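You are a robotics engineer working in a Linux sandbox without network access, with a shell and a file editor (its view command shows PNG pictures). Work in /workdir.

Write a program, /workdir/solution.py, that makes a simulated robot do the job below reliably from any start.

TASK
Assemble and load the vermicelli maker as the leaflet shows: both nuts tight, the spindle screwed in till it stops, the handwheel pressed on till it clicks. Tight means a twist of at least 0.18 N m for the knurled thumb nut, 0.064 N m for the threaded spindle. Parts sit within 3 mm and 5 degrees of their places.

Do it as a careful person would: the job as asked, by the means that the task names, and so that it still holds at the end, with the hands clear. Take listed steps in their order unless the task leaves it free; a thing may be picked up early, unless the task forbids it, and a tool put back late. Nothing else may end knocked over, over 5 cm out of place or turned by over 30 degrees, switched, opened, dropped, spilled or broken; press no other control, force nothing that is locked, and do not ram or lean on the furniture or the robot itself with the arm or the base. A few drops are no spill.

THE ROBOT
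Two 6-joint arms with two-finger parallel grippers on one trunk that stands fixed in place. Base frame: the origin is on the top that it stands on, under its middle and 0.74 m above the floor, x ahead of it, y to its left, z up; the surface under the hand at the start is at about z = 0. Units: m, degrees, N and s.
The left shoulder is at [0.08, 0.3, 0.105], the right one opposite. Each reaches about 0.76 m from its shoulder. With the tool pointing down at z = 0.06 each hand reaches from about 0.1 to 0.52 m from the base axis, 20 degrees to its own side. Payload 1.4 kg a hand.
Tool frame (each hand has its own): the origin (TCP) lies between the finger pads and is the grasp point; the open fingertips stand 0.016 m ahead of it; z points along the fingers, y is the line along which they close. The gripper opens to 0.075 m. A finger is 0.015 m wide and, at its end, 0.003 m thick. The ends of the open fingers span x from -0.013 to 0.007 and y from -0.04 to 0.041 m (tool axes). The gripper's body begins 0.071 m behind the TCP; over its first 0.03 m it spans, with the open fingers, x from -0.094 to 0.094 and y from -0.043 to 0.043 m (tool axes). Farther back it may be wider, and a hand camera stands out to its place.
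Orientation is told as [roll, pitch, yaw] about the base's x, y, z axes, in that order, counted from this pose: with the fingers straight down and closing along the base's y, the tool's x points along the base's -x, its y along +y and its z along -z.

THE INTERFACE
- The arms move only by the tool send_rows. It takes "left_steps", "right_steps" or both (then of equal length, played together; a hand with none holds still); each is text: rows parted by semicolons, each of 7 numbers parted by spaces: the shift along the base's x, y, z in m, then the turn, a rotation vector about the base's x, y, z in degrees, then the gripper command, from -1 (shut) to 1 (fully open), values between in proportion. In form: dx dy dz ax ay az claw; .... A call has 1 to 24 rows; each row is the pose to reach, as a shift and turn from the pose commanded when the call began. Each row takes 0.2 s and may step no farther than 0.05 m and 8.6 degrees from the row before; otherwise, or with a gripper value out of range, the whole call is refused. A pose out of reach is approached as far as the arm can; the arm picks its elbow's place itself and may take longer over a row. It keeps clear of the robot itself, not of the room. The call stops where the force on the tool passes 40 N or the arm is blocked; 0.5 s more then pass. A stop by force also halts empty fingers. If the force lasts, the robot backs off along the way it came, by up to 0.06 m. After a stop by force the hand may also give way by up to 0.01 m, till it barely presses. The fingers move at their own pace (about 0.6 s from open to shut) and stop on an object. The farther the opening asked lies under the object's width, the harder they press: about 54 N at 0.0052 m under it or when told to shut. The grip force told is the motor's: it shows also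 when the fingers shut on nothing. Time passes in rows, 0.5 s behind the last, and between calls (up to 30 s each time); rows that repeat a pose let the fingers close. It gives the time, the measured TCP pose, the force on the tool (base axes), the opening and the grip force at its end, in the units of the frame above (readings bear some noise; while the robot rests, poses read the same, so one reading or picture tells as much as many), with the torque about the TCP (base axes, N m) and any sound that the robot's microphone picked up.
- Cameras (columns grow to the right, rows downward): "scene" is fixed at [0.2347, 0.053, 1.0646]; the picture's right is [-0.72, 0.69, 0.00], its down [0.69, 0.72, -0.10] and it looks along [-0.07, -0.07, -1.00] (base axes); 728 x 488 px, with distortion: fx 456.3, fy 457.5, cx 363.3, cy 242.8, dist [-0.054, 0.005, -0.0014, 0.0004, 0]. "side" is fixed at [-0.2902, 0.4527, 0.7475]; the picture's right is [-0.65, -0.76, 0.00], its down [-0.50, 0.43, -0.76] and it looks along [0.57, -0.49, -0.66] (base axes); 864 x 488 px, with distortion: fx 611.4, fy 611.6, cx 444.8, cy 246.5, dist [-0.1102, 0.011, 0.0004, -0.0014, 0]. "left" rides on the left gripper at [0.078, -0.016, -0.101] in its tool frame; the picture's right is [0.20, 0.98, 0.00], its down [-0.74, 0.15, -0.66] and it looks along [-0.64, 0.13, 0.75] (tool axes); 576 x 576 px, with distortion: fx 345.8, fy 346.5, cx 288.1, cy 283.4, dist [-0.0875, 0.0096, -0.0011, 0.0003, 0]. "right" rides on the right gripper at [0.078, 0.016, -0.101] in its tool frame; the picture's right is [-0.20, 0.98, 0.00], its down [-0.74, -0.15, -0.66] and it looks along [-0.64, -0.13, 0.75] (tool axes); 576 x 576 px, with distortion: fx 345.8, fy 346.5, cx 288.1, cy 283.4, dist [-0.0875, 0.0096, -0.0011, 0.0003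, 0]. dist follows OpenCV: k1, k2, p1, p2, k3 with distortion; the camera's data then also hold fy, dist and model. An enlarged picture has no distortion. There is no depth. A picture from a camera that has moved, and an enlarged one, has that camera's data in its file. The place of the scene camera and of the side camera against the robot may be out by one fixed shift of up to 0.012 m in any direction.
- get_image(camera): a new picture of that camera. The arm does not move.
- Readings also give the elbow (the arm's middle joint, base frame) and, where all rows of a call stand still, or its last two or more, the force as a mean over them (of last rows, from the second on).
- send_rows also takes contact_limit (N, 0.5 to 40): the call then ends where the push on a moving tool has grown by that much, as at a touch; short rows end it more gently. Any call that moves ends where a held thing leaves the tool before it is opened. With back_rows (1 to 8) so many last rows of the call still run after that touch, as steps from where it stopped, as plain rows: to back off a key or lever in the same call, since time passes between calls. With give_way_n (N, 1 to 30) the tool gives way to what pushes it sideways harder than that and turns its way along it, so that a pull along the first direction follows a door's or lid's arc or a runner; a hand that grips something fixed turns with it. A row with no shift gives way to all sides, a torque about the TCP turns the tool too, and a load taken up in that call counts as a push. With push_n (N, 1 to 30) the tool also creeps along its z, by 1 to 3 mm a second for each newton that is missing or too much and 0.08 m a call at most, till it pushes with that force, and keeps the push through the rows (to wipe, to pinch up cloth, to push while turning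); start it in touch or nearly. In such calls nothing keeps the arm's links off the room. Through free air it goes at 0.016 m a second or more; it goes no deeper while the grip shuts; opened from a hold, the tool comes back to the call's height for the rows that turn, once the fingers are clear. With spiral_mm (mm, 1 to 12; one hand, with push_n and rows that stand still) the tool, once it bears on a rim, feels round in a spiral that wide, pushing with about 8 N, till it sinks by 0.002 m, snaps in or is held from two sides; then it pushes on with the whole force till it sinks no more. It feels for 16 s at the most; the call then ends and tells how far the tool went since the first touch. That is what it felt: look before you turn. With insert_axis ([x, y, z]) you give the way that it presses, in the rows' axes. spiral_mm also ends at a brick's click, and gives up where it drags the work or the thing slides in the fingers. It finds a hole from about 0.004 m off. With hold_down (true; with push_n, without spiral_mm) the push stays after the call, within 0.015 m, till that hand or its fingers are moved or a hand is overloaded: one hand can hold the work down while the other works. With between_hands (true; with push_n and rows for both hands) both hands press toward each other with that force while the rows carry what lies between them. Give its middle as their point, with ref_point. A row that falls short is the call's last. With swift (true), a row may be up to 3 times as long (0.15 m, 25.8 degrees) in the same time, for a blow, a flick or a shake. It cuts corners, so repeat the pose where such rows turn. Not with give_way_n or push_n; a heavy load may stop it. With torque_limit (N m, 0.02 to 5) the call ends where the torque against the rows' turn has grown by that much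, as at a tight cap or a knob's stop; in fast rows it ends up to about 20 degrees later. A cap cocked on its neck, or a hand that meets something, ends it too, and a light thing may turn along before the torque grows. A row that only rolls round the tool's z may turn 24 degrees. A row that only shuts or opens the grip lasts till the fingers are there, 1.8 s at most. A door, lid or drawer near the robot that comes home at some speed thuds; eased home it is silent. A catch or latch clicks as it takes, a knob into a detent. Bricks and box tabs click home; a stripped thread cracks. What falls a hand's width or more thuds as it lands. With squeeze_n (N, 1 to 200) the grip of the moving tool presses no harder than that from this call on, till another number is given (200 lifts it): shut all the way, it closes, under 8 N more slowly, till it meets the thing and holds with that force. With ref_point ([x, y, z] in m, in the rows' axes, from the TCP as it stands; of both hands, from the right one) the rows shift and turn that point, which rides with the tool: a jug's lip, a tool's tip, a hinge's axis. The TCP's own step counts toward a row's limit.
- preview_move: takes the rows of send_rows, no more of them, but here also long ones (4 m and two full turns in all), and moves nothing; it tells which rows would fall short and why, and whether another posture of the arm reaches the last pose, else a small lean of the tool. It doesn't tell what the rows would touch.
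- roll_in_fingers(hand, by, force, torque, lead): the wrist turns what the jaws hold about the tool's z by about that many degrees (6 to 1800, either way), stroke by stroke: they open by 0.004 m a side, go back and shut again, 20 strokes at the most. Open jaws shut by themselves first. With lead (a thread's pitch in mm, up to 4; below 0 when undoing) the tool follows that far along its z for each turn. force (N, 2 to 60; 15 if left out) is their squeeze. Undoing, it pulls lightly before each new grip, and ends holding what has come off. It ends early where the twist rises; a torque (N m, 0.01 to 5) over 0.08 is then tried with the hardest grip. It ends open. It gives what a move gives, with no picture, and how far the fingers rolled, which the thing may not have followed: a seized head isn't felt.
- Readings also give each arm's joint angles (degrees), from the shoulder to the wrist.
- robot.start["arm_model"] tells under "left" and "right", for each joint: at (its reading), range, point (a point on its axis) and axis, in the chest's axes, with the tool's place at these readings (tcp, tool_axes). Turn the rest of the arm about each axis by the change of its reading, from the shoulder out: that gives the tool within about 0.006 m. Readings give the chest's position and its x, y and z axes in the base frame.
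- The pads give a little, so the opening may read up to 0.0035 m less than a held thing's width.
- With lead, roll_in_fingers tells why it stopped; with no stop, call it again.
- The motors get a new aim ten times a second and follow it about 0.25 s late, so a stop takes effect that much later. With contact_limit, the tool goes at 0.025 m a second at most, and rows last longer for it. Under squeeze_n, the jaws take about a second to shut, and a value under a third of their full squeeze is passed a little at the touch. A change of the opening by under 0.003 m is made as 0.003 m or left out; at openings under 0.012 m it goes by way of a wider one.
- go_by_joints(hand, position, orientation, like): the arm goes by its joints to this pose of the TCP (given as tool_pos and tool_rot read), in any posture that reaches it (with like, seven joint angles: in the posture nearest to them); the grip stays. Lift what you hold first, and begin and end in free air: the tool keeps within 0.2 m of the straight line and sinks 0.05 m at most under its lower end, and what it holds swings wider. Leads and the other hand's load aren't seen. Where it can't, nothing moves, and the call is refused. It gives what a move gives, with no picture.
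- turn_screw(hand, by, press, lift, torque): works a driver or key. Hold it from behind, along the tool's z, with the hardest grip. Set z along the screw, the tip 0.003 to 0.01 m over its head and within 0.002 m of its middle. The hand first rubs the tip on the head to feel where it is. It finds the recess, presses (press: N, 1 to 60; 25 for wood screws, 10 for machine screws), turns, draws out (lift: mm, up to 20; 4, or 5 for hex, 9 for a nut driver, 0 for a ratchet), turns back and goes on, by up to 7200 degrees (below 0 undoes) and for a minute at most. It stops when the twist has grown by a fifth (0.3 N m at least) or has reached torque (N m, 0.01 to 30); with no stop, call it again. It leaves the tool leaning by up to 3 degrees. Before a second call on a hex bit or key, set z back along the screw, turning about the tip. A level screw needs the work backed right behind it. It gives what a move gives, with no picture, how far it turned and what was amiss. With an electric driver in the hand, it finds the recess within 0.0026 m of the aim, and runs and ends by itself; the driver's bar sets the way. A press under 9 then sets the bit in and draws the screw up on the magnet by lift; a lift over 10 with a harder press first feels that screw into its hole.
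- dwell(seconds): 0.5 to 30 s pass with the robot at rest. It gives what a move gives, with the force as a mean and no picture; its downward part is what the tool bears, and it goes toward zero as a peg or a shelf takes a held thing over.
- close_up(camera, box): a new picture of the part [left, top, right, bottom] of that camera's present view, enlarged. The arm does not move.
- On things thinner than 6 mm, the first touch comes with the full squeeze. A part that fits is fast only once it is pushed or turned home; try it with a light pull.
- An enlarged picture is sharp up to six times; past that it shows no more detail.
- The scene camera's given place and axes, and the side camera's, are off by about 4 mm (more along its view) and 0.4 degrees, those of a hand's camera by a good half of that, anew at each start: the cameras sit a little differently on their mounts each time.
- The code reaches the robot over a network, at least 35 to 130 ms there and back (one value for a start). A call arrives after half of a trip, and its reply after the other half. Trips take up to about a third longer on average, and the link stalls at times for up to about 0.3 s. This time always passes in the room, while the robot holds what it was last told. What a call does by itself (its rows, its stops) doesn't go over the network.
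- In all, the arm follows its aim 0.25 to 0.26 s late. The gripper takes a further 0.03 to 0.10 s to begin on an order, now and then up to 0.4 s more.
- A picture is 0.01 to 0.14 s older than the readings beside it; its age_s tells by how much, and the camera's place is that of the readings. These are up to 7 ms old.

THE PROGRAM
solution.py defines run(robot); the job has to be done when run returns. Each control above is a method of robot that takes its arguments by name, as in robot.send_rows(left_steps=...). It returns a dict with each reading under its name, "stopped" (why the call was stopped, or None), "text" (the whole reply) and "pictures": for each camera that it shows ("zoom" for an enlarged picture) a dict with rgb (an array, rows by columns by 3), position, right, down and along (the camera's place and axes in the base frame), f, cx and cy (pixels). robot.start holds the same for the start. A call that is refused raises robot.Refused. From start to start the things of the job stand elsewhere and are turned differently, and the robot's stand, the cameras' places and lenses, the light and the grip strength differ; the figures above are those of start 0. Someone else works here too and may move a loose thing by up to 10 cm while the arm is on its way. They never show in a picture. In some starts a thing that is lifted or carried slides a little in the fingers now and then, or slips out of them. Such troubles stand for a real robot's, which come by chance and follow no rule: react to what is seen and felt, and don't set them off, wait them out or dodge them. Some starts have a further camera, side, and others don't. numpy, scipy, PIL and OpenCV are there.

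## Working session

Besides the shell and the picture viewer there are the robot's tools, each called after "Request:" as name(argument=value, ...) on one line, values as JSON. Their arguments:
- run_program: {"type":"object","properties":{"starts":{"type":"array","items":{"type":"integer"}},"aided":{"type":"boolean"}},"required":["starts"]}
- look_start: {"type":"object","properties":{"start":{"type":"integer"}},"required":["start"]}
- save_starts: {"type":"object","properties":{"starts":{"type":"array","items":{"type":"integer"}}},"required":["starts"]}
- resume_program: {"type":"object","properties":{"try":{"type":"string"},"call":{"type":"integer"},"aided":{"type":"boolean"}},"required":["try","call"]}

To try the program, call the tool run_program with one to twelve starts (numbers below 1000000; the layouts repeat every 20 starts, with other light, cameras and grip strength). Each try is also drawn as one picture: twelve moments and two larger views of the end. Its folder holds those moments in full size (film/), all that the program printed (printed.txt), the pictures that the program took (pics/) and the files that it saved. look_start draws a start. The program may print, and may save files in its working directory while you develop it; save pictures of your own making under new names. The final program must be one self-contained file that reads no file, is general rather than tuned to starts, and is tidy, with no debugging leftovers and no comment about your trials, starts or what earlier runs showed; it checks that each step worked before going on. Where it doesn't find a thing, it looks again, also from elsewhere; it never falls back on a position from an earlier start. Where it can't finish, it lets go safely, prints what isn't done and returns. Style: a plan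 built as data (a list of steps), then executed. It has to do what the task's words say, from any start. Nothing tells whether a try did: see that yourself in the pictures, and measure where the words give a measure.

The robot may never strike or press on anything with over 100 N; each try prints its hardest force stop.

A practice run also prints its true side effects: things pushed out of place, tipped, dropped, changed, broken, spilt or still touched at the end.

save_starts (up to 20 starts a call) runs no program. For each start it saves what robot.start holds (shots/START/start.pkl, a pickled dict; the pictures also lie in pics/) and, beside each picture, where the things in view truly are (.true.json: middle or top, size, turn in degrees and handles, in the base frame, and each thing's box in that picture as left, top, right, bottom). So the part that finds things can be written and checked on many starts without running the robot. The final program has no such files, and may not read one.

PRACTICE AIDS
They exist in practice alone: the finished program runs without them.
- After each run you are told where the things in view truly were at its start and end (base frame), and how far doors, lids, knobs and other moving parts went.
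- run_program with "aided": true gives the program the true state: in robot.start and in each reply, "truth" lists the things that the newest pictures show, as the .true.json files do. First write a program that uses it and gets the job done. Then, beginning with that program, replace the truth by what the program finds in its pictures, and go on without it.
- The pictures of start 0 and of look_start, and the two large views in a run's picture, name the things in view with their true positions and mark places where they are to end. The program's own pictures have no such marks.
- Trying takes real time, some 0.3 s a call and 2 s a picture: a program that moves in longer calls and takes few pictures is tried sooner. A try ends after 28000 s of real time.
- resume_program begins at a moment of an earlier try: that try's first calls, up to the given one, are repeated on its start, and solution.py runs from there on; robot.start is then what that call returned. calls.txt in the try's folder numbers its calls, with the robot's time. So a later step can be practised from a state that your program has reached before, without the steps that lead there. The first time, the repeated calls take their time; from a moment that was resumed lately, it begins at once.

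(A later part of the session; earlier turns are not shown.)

Request:
run_program(starts=[61,62,63,64,65,67,69,70,75,76])

```text
start 61: the program ran to its end; ended at 1036 s after 637 calls; force stops 0; side effects: none; picture: runs/025_start61/film.png
truly, at the start (base frame, m): brass noodle die middle [0.378, 0.289, 0.015], turned 175.0 degrees; press barrel middle [0.262, 0.125, 0.042], turned -164.0 degrees; roll of rice dough middle [0.519, 0.248, 0.021], turned 83.0 degrees; press piston middle [0.33, 0.095, 0.02], turned -175.0 degrees; press crossbar middle [0.427, -0.376, 0.016], turned -178.0 degrees; knurled thumb nut middle [0.2, -0.177, 0.016], turned -38.0 degrees; knurled thumb nut middle [0.462, -0.177, 0.012], turned 146.0 degrees; threaded spindle middle [0.32, -0.35, 0.055], turned -90.0 degrees; press handwheel middle [0.324, -0.218, 0.021], turned 46.0 degrees; spindle board middle [0.325, -0.275, 0.019], turned -90.0 degrees; pink napkin middle [0.383, 0.398, 0.019], its own corners [[0.364, 0.342, 0.001], [0.277, 0.374, 0.017], [0.333, 0.443, 0.001], [0.509, 0.348, 0.006]], 26% lying open; barrel board middle [0.325, 0.165, 0.004], turned -90.0 degrees; yellow t-shirt middle [0.391, -0.517, 0.032], its own corners (two of the hem, then the upper outer ends) [[0.289, -0.544, 0.002], [0.378, -0.559, 0.001], [0.464, -0.589, 0.003], [0.353, -0.424, 0.001]], the middle of its top edge [0.487, -0.483, 0.009], 23% lying open; vermicelli maker stand middle [0.26, -0.055, 0.082], turned -90.0 degrees; vermicelli maker leaflet middle [0.588, -0.055, 0.133], turned -90.0 degrees
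truly, at the end (base frame, m): brass noodle die middle [0.26, -0.054, 0.059], turned -154.0 degrees; press barrel middle [0.26, -0.053, 0.088], turned 166.0 degrees; roll of rice dough middle [0.26, -0.052, 0.083], turned -149.0 degrees; press piston middle [0.33, 0.095, 0.02], turned -175.0 degrees; press crossbar middle [0.427, -0.376, 0.016], turned -178.0 degrees; knurled thumb nut middle [0.2, -0.177, 0.016], turned -38.0 degrees; knurled thumb nut middle [0.462, -0.177, 0.012], turned 146.0 degrees; threaded spindle middle [0.32, -0.35, 0.055], turned -90.0 degrees; press handwheel middle [0.324, -0.218, 0.021], turned 46.0 degrees; pink napkin middle [0.383, 0.398, 0.019], its own corners [[0.364, 0.342, 0.001], [0.277, 0.374, 0.017], [0.333, 0.443, 0.001], [0.509, 0.348, 0.006]], 26% lying open; spindle board middle [0.325, -0.275, 0.019], turned -90.0 degrees; yellow t-shirt middle [0.391, -0.517, 0.032], its own corners (two of the hem, then the upper outer ends) [[0.289, -0.544, 0.002], [0.378, -0.559, 0.001], [0.464, -0.589, 0.003], [0.353, -0.424, 0.001]], the middle of its top edge [0.487, -0.483, 0.009], 23% lying open; barrel board middle [0.325, 0.165, 0.004], turned -90.0 degrees; vermicelli maker stand middle [0.26, -0.055, 0.082], turned -90.0 degrees

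start 62: the program ran to its end; ended at 1572 s after 728 calls; force stops 0; side effects: none; picture: runs/025_start62/film.png
truly, at the start (base frame, m): brass noodle die middle [0.28, 0.064, 0.017], turned -122.0 degrees; press barrel middle [0.262, 0.239, 0.039], turned 67.0 degrees; roll of rice dough middle [0.518, 0.301, 0.021], turned -6.0 degrees; press piston middle [0.354, 0.157, 0.02], turned 12.0 degrees; press crossbar middle [0.465, -0.325, 0.024], turned -90.0 degrees; knurled thumb nut middle [0.272, -0.232, 0.016], turned -9.0 degrees; knurled thumb nut middle [0.284, -0.447, 0.009], turned 25.0 degrees; threaded spindle middle [0.37, -0.4, 0.055], turned -90.0 degrees; press handwheel middle [0.36, -0.267, 0.021], turned -90.0 degrees; pink napkin middle [0.433, 0.349, 0.02], its own corners [[0.414, 0.292, 0.001], [0.327, 0.323, 0.017], [0.383, 0.393, 0.001], [0.561, 0.311, 0.004]], 26% lying open; spindle board middle [0.375, -0.325, 0.019], turned -90.0 degrees; barrel board middle [0.375, 0.115, 0.004], turned -90.0 degrees; vermicelli maker stand middle [0.31, -0.105, 0.082], turned -90.0 degrees; yellow t-shirt middle [0.441, -0.567, 0.032], its own corners (two of the hem, then the upper outer ends) [[0.339, -0.594, 0.002], [0.428, -0.609, 0.001], [0.514, -0.639, 0.003], [0.403, -0.474, 0.001]], the middle of its top edge [0.537, -0.533, 0.009], 23% lying open; vermicelli maker leaflet middle [0.628, -0.048, 0.133], turned -88.0 degrees
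truly, at the end (base frame, m): brass noodle die middle [0.31, -0.104, 0.059], turned 143.0 degrees; press barrel middle [0.31, -0.104, 0.088], turned -5.0 degrees; roll of rice dough middle [0.312, -0.104, 0.083], turned 8.0 degrees; press piston middle [0.311, -0.103, 0.124], turned -19.0 degrees; press crossbar middle [0.309, -0.106, 0.149], turned 90.0 degrees; knurled thumb nut middle [0.31, -0.163, 0.159], turned -78.0 degrees; knurled thumb nut middle [0.311, -0.047, 0.159], turned 82.0 degrees; threaded spindle middle [0.309, -0.106, 0.183], turned -41.0 degrees; press handwheel middle [0.309, -0.106, 0.23], turned -51.0 degrees; spindle board middle [0.374, -0.324, 0.019], turned -90.0 degrees; pink napkin middle [0.433, 0.349, 0.02], its own corners [[0.414, 0.292, 0.001], [0.327, 0.323, 0.017], [0.382, 0.394, 0.001], [0.562, 0.31, 0.003]], 26% lying open; yellow t-shirt middle [0.441, -0.567, 0.032], its own corners (two of the hem, then the upper outer ends) [[0.339, -0.594, 0.002], [0.428, -0.609, 0.001], [0.514, -0.639, 0.003], [0.403, -0.474, 0.001]], the middle of its top edge [0.537, -0.533, 0.009], 23% lying open; barrel board middle [0.375, 0.115, 0.004], turned -90.0 degrees; vermicelli maker stand middle [0.31, -0.105, 0.082], turned -90.0 degrees

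start 63: the program ran to its end; ended at 1488 s after 685 calls; force stops 0; side effects: none; picture: runs/025_start63/film.png
truly, at the start (base frame, m): brass noodle die middle [0.344, 0.108, 0.017], turned -27.0 degrees; press barrel middle [0.225, 0.245, 0.038], turned 2.0 degrees; roll of rice dough middle [0.48, 0.273, 0.037], turned -100.0 degrees; press piston middle [0.494, 0.036, 0.016], turned -50.0 degrees; press crossbar middle [0.465, -0.275, 0.024], turned -90.0 degrees; knurled thumb nut middle [0.422, -0.317, 0.016], turned -98.0 degrees; knurled thumb nut middle [0.316, -0.372, 0.016], turned 153.0 degrees; threaded spindle middle [0.37, -0.35, 0.055], turned -90.0 degrees; press handwheel middle [0.382, -0.232, 0.021], turned 116.0 degrees; spindle board middle [0.375, -0.275, 0.019], turned -90.0 degrees; pink napkin middle [0.433, 0.398, 0.019], its own corners [[0.414, 0.342, 0.001], [0.327, 0.374, 0.017], [0.383, 0.443, 0.001], [0.559, 0.348, 0.006]], 26% lying open; barrel board middle [0.375, 0.163, 0.004], turned -91.0 degrees; yellow t-shirt middle [0.441, -0.517, 0.032], its own corners (two of the hem, then the upper outer ends) [[0.339, -0.544, 0.002], [0.428, -0.559, 0.001], [0.514, -0.589, 0.003], [0.403, -0.424, 0.001]], the middle of its top edge [0.537, -0.483, 0.009], 23% lying open; vermicelli maker stand middle [0.31, -0.055, 0.082], turned -90.0 degrees; folded blue t-shirt middle [0.252, -0.346, -0.161], turned -90.0 degrees; vermicelli maker leaflet middle [0.638, -0.055, 0.133], turned -90.0 degrees
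truly, at the end (base frame, m): brass noodle die middle [0.31, -0.055, 0.059], turned -44.0 degrees; press barrel middle [0.31, -0.055, 0.088], turned -97.0 degrees; roll of rice dough middle [0.31, -0.054, 0.083], turned -147.0 degrees; press piston middle [0.311, -0.054, 0.124], turned -81.0 degrees; press crossbar middle [0.311, -0.056, 0.149], turned -91.0 degrees; knurled thumb nut middle [0.31, -0.113, 0.159], turned -76.0 degrees; knurled thumb nut middle [0.311, 0.003, 0.159], turned -165.0 degrees; threaded spindle middle [0.311, -0.056, 0.183], turned -31.0 degrees; press handwheel middle [0.311, -0.056, 0.23], turned 155.0 degrees; pink napkin middle [0.433, 0.398, 0.019], its own corners [[0.414, 0.342, 0.001], [0.327, 0.374, 0.017], [0.383, 0.443, 0.001], [0.559, 0.348, 0.006]], 26% lying open; spindle board middle [0.374, -0.275, 0.019], turned -90.0 degrees; barrel board middle [0.376, 0.163, 0.004], turned -91.0 degrees; yellow t-shirt middle [0.441, -0.517, 0.032], its own corners (two of the hem, then the upper outer ends) [[0.339, -0.544, 0.002], [0.428, -0.559, 0.001], [0.514, -0.589, 0.003], [0.403, -0.424, 0.001]], the middle of its top edge [0.537, -0.483, 0.009], 23% lying open; folded blue t-shirt middle [0.252, -0.346, -0.161], turned -90.0 degrees; vermicelli maker stand middle [0.31, -0.055, 0.082], turned -90.0 degrees

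start 64: the program ran to its end; ended at 2714 s after 1314 calls; force stops 0; side effects: none; picture: runs/025_start64/film.png
truly, at the start (base frame, m): brass noodle die middle [0.479, 0.255, 0.014], turned 147.0 degrees; press barrel middle [0.237, 0.105, 0.042], turned 44.0 degrees; roll of rice dough middle [0.346, 0.192, 0.037], turned 141.0 degrees; press piston middle [0.41, 0.08, 0.02], turned -97.0 degrees; press crossbar middle [0.421, -0.188, 0.019], turned -89.0 degrees; knurled thumb nut middle [0.432, -0.365, 0.016], turned 96.0 degrees; knurled thumb nut middle [0.238, -0.244, 0.016], turned 69.0 degrees; threaded spindle middle [0.32, -0.35, 0.055], turned -90.0 degrees; press handwheel middle [0.332, -0.251, 0.021], turned 14.0 degrees; spindle board middle [0.325, -0.275, 0.019], turned -90.0 degrees; pink napkin middle [0.383, 0.398, 0.019], its own corners [[0.364, 0.342, 0.001], [0.277, 0.374, 0.017], [0.333, 0.443, 0.001], [0.509, 0.348, 0.006]], 26% lying open; barrel board middle [0.329, 0.165, 0.004], turned -92.0 degrees; yellow t-shirt middle [0.391, -0.517, 0.032], its own corners (two of the hem, then the upper outer ends) [[0.289, -0.544, 0.002], [0.378, -0.559, 0.001], [0.464, -0.589, 0.003], [0.353, -0.424, 0.001]], the middle of its top edge [0.487, -0.483, 0.009], 23% lying open; vermicelli maker leaflet middle [0.579, -0.084, 0.133], turned -91.0 degrees; vermicelli maker stand middle [0.26, -0.055, 0.082], turned -90.0 degrees
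truly, at the end (base frame, m): brass noodle die middle [0.26, -0.056, 0.059], turned 96.0 degrees; press barrel middle [0.26, -0.056, 0.088], turned 35.0 degrees; roll of rice dough middle [0.261, -0.057, 0.083], turned 90.0 degrees; press piston middle [0.259, -0.057, 0.124], turned -127.0 degrees; press crossbar middle [0.26, -0.057, 0.149], turned -90.0 degrees; knurled thumb nut middle [0.26, -0.114, 0.159], turned 138.0 degrees; knurled thumb nut middle [0.184, -0.497, 0.008], turned 53.0 degrees; threaded spindle middle [0.32, -0.35, 0.055], turned -90.0 degrees; press handwheel middle [0.332, -0.251, 0.021], turned 14.0 degrees; pink napkin middle [0.383, 0.398, 0.019], its own corners [[0.364, 0.342, 0.001], [0.277, 0.374, 0.017], [0.333, 0.443, 0.001], [0.509, 0.348, 0.006]], 26% lying open; spindle board middle [0.325, -0.275, 0.019], turned -90.0 degrees; yellow t-shirt middle [0.391, -0.517, 0.032], its own corners (two of the hem, then the upper outer ends) [[0.289, -0.544, 0.002], [0.378, -0.559, 0.001], [0.464, -0.589, 0.003], [0.353, -0.424, 0.001]], the middle of its top edge [0.487, -0.483, 0.009], 23% lying open; barrel board middle [0.329, 0.165, 0.004], turned -92.0 degrees; vermicelli maker stand middle [0.26, -0.056, 0.082], turned -91.0 degrees

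start 65: the program ran to its end; ended at 1474 s after 647 calls; force stops 0; side effects: none; picture: runs/025_start65/film.png
truly, at the start (base frame, m): brass noodle die middle [0.52, 0.179, 0.015], turned -16.0 degrees; press barrel middle [0.266, 0.185, 0.042], turned -32.0 degrees; roll of rice dough middle [0.42, 0.192, 0.037], turned 92.0 degrees; press piston middle [0.265, 0.029, 0.02], turned -128.0 degrees; press crossbar middle [0.465, -0.325, 0.024], turned -90.0 degrees; knurled thumb nut middle [0.285, -0.227, 0.016], turned -118.0 degrees; knurled thumb nut middle [0.285, -0.4, 0.016], turned -90.0 degrees; threaded spindle middle [0.37, -0.4, 0.055], turned -90.0 degrees; press handwheel middle [0.36, -0.267, 0.021], turned -90.0 degrees; pink napkin middle [0.433, 0.348, 0.019], its own corners [[0.414, 0.292, 0.001], [0.327, 0.324, 0.017], [0.383, 0.393, 0.001], [0.559, 0.298, 0.006]], 26% lying open; spindle board middle [0.375, -0.325, 0.019], turned -90.0 degrees; barrel board middle [0.381, 0.115, 0.004], turned -87.0 degrees; vermicelli maker stand middle [0.31, -0.105, 0.082], turned -90.0 degrees; yellow t-shirt middle [0.441, -0.567, 0.032], its own corners (two of the hem, then the upper outer ends) [[0.339, -0.594, 0.002], [0.428, -0.609, 0.001], [0.514, -0.639, 0.003], [0.403, -0.474, 0.001]], the middle of its top edge [0.537, -0.533, 0.009], 23% lying open; vermicelli maker leaflet middle [0.638, -0.105, 0.133], turned -90.0 degrees
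truly, at the end (base frame, m): brass noodle die middle [0.31, -0.104, 0.059], turned -83.0 degrees; press barrel middle [0.31, -0.103, 0.088], turned -72.0 degrees; roll of rice dough middle [0.31, -0.103, 0.083], turned 45.0 degrees; press crossbar middle [0.31, -0.104, 0.149], turned 89.0 degrees; knurled thumb nut middle [0.31, -0.047, 0.159], turned -176.0 degrees; knurled thumb nut middle [0.31, -0.163, 0.159], turned 10.0 degrees; threaded spindle middle [0.31, -0.104, 0.183], turned -40.0 degrees; press handwheel middle [0.31, -0.104, 0.23], turned -52.0 degrees; pink napkin middle [0.433, 0.348, 0.019], its own corners [[0.414, 0.292, 0.001], [0.327, 0.324, 0.017], [0.383, 0.393, 0.001], [0.559, 0.298, 0.006]], 26% lying open; spindle board middle [0.374, -0.325, 0.019], turned -90.0 degrees; yellow t-shirt middle [0.441, -0.567, 0.032], its own corners (two of the hem, then the upper outer ends) [[0.339, -0.594, 0.002], [0.428, -0.609, 0.001], [0.514, -0.639, 0.003], [0.403, -0.474, 0.001]], the middle of its top edge [0.537, -0.533, 0.009], 23% lying open; barrel board middle [0.381, 0.115, 0.004], turned -87.0 degrees; vermicelli maker stand middle [0.31, -0.105, 0.082], turned -90.0 degrees

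start 67: the program ran to its end; ended at 1827 s after 868 calls; force stops 0; side effects: none; picture: runs/025_start67/film.png
truly, at the start (base frame, m): brass noodle die middle [0.374, 0.128, 0.017], turned 80.0 degrees; press barrel middle [0.229, 0.259, 0.039], turned -29.0 degrees; roll of rice dough middle [0.415, 0.314, 0.037], turned 109.0 degrees; press piston middle [0.396, 0.209, 0.02], turned -18.0 degrees; press crossbar middle [0.485, -0.316, 0.016], turned -2.0 degrees; knurled thumb nut middle [0.374, -0.224, 0.016], turned 124.0 degrees; knurled thumb nut middle [0.251, -0.162, 0.016], turned -88.0 degrees; threaded spindle middle [0.37, -0.3, 0.055], turned -90.0 degrees; press handwheel middle [0.381, -0.148, 0.021], turned -91.0 degrees; spindle board middle [0.375, -0.225, 0.019], turned -90.0 degrees; barrel board middle [0.375, 0.215, 0.004], turned -90.0 degrees; pink napkin middle [0.433, 0.448, 0.019], its own corners [[0.414, 0.392, 0.001], [0.327, 0.424, 0.017], [0.383, 0.493, 0.001], [0.559, 0.398, 0.006]], 26% lying open; yellow t-shirt middle [0.441, -0.467, 0.032], its own corners (two of the hem, then the upper outer ends) [[0.339, -0.494, 0.002], [0.428, -0.509, 0.001], [0.514, -0.539, 0.003], [0.403, -0.374, 0.001]], the middle of its top edge [0.537, -0.433, 0.009], 23% lying open; vermicelli maker stand middle [0.31, -0.005, 0.082], turned -90.0 degrees; vermicelli maker leaflet middle [0.626, 0.021, 0.133], turned -92.0 degrees
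truly, at the end (base frame, m): brass noodle die middle [0.309, -0.005, 0.059], turned 65.0 degrees; press barrel middle [0.309, -0.004, 0.088], turned -138.0 degrees; roll of rice dough middle [0.308, -0.003, 0.083], turned 53.0 degrees; press piston middle [0.31, -0.004, 0.124], turned -59.0 degrees; press crossbar middle [0.311, -0.004, 0.149], turned 90.0 degrees; knurled thumb nut middle [0.31, -0.063, 0.159], turned 142.0 degrees; knurled thumb nut middle [0.31, 0.053, 0.159], turned -133.0 degrees; threaded spindle middle [0.311, -0.004, 0.183], turned -39.0 degrees; press handwheel middle [0.311, -0.004, 0.23], turned -69.0 degrees; barrel board middle [0.375, 0.215, 0.004], turned -90.0 degrees; pink napkin middle [0.433, 0.448, 0.019], its own corners [[0.414, 0.392, 0.001], [0.327, 0.424, 0.017], [0.383, 0.493, 0.001], [0.559, 0.398, 0.006]], 26% lying open; yellow t-shirt middle [0.441, -0.468, 0.032], its own corners (two of the hem, then the upper outer ends) [[0.339, -0.494, 0.002], [0.428, -0.509, 0.001], [0.514, -0.539, 0.003], [0.403, -0.374, 0.001]], the middle of its top edge [0.537, -0.433, 0.009], 23% lying open; spindle board middle [0.374, -0.225, 0.019], turned -90.0 degrees; vermicelli maker stand middle [0.31, -0.005, 0.082], turned -90.0 degrees

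start 69: the program ran to its end; ended at 1553 s after 711 calls; force stops 0; side effects: none; picture: runs/025_start69/film.png
truly, at the start (base frame, m): brass noodle die middle [0.335, 0.24, 0.017], turned -80.0 degrees; press barrel middle [0.423, 0.395, 0.039], turned 12.0 degrees; roll of rice dough middle [0.283, 0.437, 0.021], turned -3.0 degrees; press piston middle [0.513, 0.315, 0.017], turned 83.0 degrees; press crossbar middle [0.465, -0.175, 0.024], turned -90.0 degrees; knurled thumb nut middle [0.283, -0.118, 0.016], turned 162.0 degrees; knurled thumb nut middle [0.424, -0.238, 0.016], turned -178.0 degrees; threaded spindle middle [0.37, -0.25, 0.055], turned -90.0 degrees; press handwheel middle [0.371, -0.149, 0.021], turned 76.0 degrees; barrel board middle [0.375, 0.265, 0.004], turned -90.0 degrees; yellow t-shirt middle [0.441, -0.417, 0.032], its own corners (two of the hem, then the upper outer ends) [[0.339, -0.444, 0.002], [0.428, -0.459, 0.001], [0.514, -0.489, 0.003], [0.403, -0.324, 0.001]], the middle of its top edge [0.537, -0.383, 0.009], 23% lying open; spindle board middle [0.375, -0.175, 0.019], turned -90.0 degrees; pink napkin middle [0.433, 0.498, 0.019], its own corners [[0.414, 0.442, 0.001], [0.327, 0.474, 0.017], [0.383, 0.543, 0.001], [0.559, 0.448, 0.006]], 26% lying open; vermicelli maker stand middle [0.31, 0.045, 0.082], turned -90.0 degrees; vermicelli maker leaflet middle [0.625, 0.058, 0.133], turned -91.0 degrees
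truly, at the end (base frame, m): brass noodle die middle [0.309, 0.045, 0.059], turned -126.0 degrees; press barrel middle [0.309, 0.046, 0.088], turned -97.0 degrees; roll of rice dough middle [0.308, 0.045, 0.083], turned 46.0 degrees; press piston middle [0.31, 0.046, 0.124], turned 48.0 degrees; press crossbar middle [0.309, 0.046, 0.149], turned -90.0 degrees; knurled thumb nut middle [0.31, -0.013, 0.159], turned 161.0 degrees; knurled thumb nut middle [0.31, 0.103, 0.159], turned -164.0 degrees; threaded spindle middle [0.309, 0.046, 0.183], turned -50.0 degrees; press handwheel middle [0.309, 0.046, 0.23], turned 106.0 degrees; barrel board middle [0.375, 0.265, 0.004], turned -90.0 degrees; yellow t-shirt middle [0.441, -0.417, 0.032], its own corners (two of the hem, then the upper outer ends) [[0.339, -0.444, 0.002], [0.428, -0.459, 0.001], [0.514, -0.489, 0.003], [0.403, -0.324, 0.001]], the middle of its top edge [0.537, -0.383, 0.009], 23% lying open; pink napkin middle [0.433, 0.498, 0.019], its own corners [[0.414, 0.442, 0.001], [0.327, 0.474, 0.017], [0.383, 0.543, 0.001], [0.559, 0.448, 0.006]], 26% lying open; spindle board middle [0.374, -0.175, 0.019], turned -90.0 degrees; vermicelli maker stand middle [0.31, 0.045, 0.082], turned -90.0 degrees

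start 70: the program ran to its end; ended at 1853 s after 848 calls; force stops 0; side effects: none; picture: runs/025_start70/film.png
truly, at the start (base frame, m): brass noodle die middle [0.462, 0.02, 0.017], turned -44.0 degrees; press barrel middle [0.264, 0.159, 0.042], turned 75.0 degrees; roll of rice dough middle [0.389, 0.159, 0.037], turned 149.0 degrees; press piston middle [0.455, 0.098, 0.02], turned 5.0 degrees; press crossbar middle [0.51, -0.378, 0.015], turned 11.0 degrees; knurled thumb nut middle [0.507, -0.241, 0.012], turned -105.0 degrees; knurled thumb nut middle [0.271, -0.231, 0.016], turned 135.0 degrees; threaded spindle middle [0.368, -0.398, 0.055], turned -89.0 degrees; press handwheel middle [0.34, -0.321, 0.021], turned -88.0 degrees; pink napkin middle [0.433, 0.348, 0.019], its own corners [[0.414, 0.292, 0.001], [0.327, 0.324, 0.017], [0.383, 0.393, 0.001], [0.559, 0.298, 0.006]], 26% lying open; spindle board middle [0.371, -0.323, 0.019], turned -89.0 degrees; barrel board middle [0.375, 0.115, 0.004], turned -90.0 degrees; vermicelli maker stand middle [0.31, -0.105, 0.082], turned -90.0 degrees; vermicelli maker leaflet middle [0.633, -0.124, 0.133], turned -90.0 degrees; yellow t-shirt middle [0.441, -0.567, 0.032], its own corners (two of the hem, then the upper outer ends) [[0.339, -0.594, 0.002], [0.428, -0.609, 0.001], [0.514, -0.639, 0.003], [0.403, -0.474, 0.001]], the middle of its top edge [0.537, -0.533, 0.009], 23% lying open
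truly, at the end (base frame, m): brass noodle die middle [0.31, -0.104, 0.059], turned -68.0 degrees; press barrel middle [0.309, -0.103, 0.088], turned 24.0 degrees; roll of rice dough middle [0.311, -0.104, 0.083], turned 128.0 degrees; press piston middle [0.309, -0.103, 0.124], turned -25.0 degrees; press crossbar middle [0.31, -0.105, 0.149], turned 90.0 degrees; knurled thumb nut middle [0.31, -0.047, 0.159], turned -125.0 degrees; knurled thumb nut middle [0.31, -0.163, 0.159], turned 81.0 degrees; threaded spindle middle [0.31, -0.105, 0.183], turned -38.0 degrees; press handwheel middle [0.31, -0.105, 0.23], turned 1.0 degrees; pink napkin middle [0.433, 0.348, 0.019], its own corners [[0.414, 0.292, 0.001], [0.327, 0.324, 0.017], [0.383, 0.393, 0.001], [0.559, 0.298, 0.006]], 26% lying open; spindle board middle [0.37, -0.322, 0.019], turned -89.0 degrees; barrel board middle [0.375, 0.115, 0.004], turned -90.0 degrees; yellow t-shirt middle [0.441, -0.567, 0.032], its own corners (two of the hem, then the upper outer ends) [[0.339, -0.594, 0.002], [0.428, -0.609, 0.001], [0.514, -0.639, 0.003], [0.403, -0.474, 0.001]], the middle of its top edge [0.537, -0.533, 0.009], 23% lying open; vermicelli maker stand middle [0.31, -0.105, 0.082], turned -90.0 degrees

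start 75: the program ran to its end; ended at 345 s after 202 calls; force stops 0; side effects: bp dough is still touched; picture: runs/025_start75/film.png
truly, at the start (base frame, m): brass noodle die middle [0.276, 0.175, 0.017], turned -18.0 degrees; press barrel middle [0.382, 0.306, 0.042], turned -9.0 degrees; roll of rice dough middle [0.49, 0.047, 0.021], turned -178.0 degrees; press piston middle [0.405, 0.209, 0.02], turned -166.0 degrees; press crossbar middle [0.452, -0.134, 0.019], turned 108.0 degrees; knurled thumb nut middle [0.298, -0.312, 0.016], turned -43.0 degrees; knurled thumb nut middle [0.236, -0.182, 0.011], turned 57.0 degrees; threaded spindle middle [0.373, -0.297, 0.055], turned -89.0 degrees; press handwheel middle [0.361, -0.164, 0.021], turned -89.0 degrees; spindle board middle [0.377, -0.222, 0.019], turned -89.0 degrees; barrel board middle [0.375, 0.215, 0.004], turned -90.0 degrees; pink napkin middle [0.433, 0.448, 0.019], its own corners [[0.414, 0.392, 0.001], [0.327, 0.424, 0.017], [0.383, 0.493, 0.001], [0.559, 0.398, 0.006]], 26% lying open; yellow t-shirt middle [0.441, -0.467, 0.032], its own corners (two of the hem, then the upper outer ends) [[0.339, -0.494, 0.002], [0.428, -0.509, 0.001], [0.514, -0.539, 0.003], [0.403, -0.374, 0.001]], the middle of its top edge [0.537, -0.433, 0.009], 23% lying open; vermicelli maker stand middle [0.31, -0.005, 0.082], turned -90.0 degrees; vermicelli maker leaflet middle [0.625, 0.008, 0.133], turned -91.0 degrees; upper tier board middle [0.575, -0.425, -0.191], turned -90.0 degrees
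truly, at the end (base frame, m): brass noodle die middle [0.309, -0.004, 0.059], turned -36.0 degrees; press barrel middle [0.309, -0.004, 0.088], turned -78.0 degrees; roll of rice dough middle [0.488, 0.047, 0.053], turned -178.0 degrees; press piston middle [0.405, 0.209, 0.02], turned -166.0 degrees; press crossbar middle [0.452, -0.134, 0.019], turned 108.0 degrees; knurled thumb nut middle [0.298, -0.312, 0.016], turned -43.0 degrees; knurled thumb nut middle [0.236, -0.182, 0.011], turned 57.0 degrees; threaded spindle middle [0.373, -0.297, 0.055], turned -89.0 degrees; press handwheel middle [0.361, -0.164, 0.021], turned -89.0 degrees; vermicelli maker leaflet middle [0.625, 0.008, 0.133], turned -91.0 degrees; vermicelli maker stand middle [0.31, -0.005, 0.082], turned -90.0 degrees; barrel board middle [0.375, 0.215, 0.004], turned -90.0 degrees; spindle board middle [0.377, -0.222, 0.019], turned -89.0 degrees; pink napkin middle [0.433, 0.448, 0.019], its own corners [[0.414, 0.392, 0.001], [0.327, 0.424, 0.017], [0.383, 0.493, 0.001], [0.559, 0.398, 0.006]], 26% lying open; yellow t-shirt middle [0.441, -0.467, 0.032], its own corners (two of the hem, then the upper outer ends) [[0.339, -0.494, 0.002], [0.428, -0.509, 0.001], [0.514, -0.539, 0.003], [0.403, -0.374, 0.001]], the middle of its top edge [0.537, -0.433, 0.009], 23% lying open

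start 76: the program ran to its end; ended at 1599 s after 691 calls; force stops 0; side effects: none; picture: runs/025_start76/film.png
truly, at the start (base frame, m): brass noodle die middle [0.298, 0.339, 0.015], turned -123.0 degrees; press barrel middle [0.355, 0.24, 0.042], turned -172.0 degrees; roll of rice dough middle [0.407, 0.312, 0.037], turned 14.0 degrees; press piston middle [0.502, 0.241, 0.02], turned -15.0 degrees; press crossbar middle [0.48, -0.289, 0.016], turned 4.0 degrees; knurled thumb nut middle [0.318, -0.325, 0.016], turned 67.0 degrees; knurled thumb nut middle [0.479, -0.102, 0.011], turned -56.0 degrees; threaded spindle middle [0.37, -0.3, 0.055], turned -90.0 degrees; press handwheel middle [0.381, -0.187, 0.021], turned 44.0 degrees; spindle board middle [0.375, -0.225, 0.019], turned -90.0 degrees; barrel board middle [0.375, 0.215, 0.004], turned -90.0 degrees; pink napkin middle [0.433, 0.448, 0.019], its own corners [[0.414, 0.392, 0.001], [0.327, 0.424, 0.017], [0.383, 0.493, 0.001], [0.559, 0.398, 0.006]], 26% lying open; yellow t-shirt middle [0.441, -0.467, 0.032], its own corners (two of the hem, then the upper outer ends) [[0.339, -0.494, 0.002], [0.428, -0.509, 0.001], [0.514, -0.539, 0.003], [0.403, -0.374, 0.001]], the middle of its top edge [0.537, -0.433, 0.009], 23% lying open; vermicelli maker stand middle [0.31, -0.005, 0.082], turned -90.0 degrees; vermicelli maker leaflet middle [0.638, -0.005, 0.133], turned -90.0 degrees
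truly, at the end (base frame, m): brass noodle die middle [0.309, -0.005, 0.059], turned 116.0 degrees; press barrel middle [0.309, -0.004, 0.088], turned 124.0 degrees; roll of rice dough middle [0.31, -0.004, 0.083], turned -38.0 degrees; press piston middle [0.308, -0.005, 0.124], turned -54.0 degrees; press crossbar middle [0.309, -0.004, 0.149], turned 90.0 degrees; knurled thumb nut middle [0.31, -0.063, 0.159], turned 57.0 degrees; knurled thumb nut middle [0.31, 0.053, 0.159], turned -119.0 degrees; threaded spindle middle [0.309, -0.004, 0.183], turned -41.0 degrees; press handwheel middle [0.309, -0.004, 0.23], turned 81.0 degrees; pink napkin middle [0.433, 0.448, 0.019], its own corners [[0.414, 0.392, 0.001], [0.327, 0.424, 0.017], [0.383, 0.493, 0.001], [0.559, 0.398, 0.006]], 26% lying open; barrel board middle [0.375, 0.215, 0.004], turned -90.0 degrees; yellow t-shirt middle [0.441, -0.467, 0.032], its own corners (two of the hem, then the upper outer ends) [[0.339, -0.494, 0.002], [0.428, -0.509, 0.001], [0.514, -0.539, 0.003], [0.403, -0.374, 0.001]], the middle of its top edge [0.537, -0.433, 0.009], 23% lying open; spindle board middle [0.374, -0.225, 0.019], turned -90.0 degrees
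```

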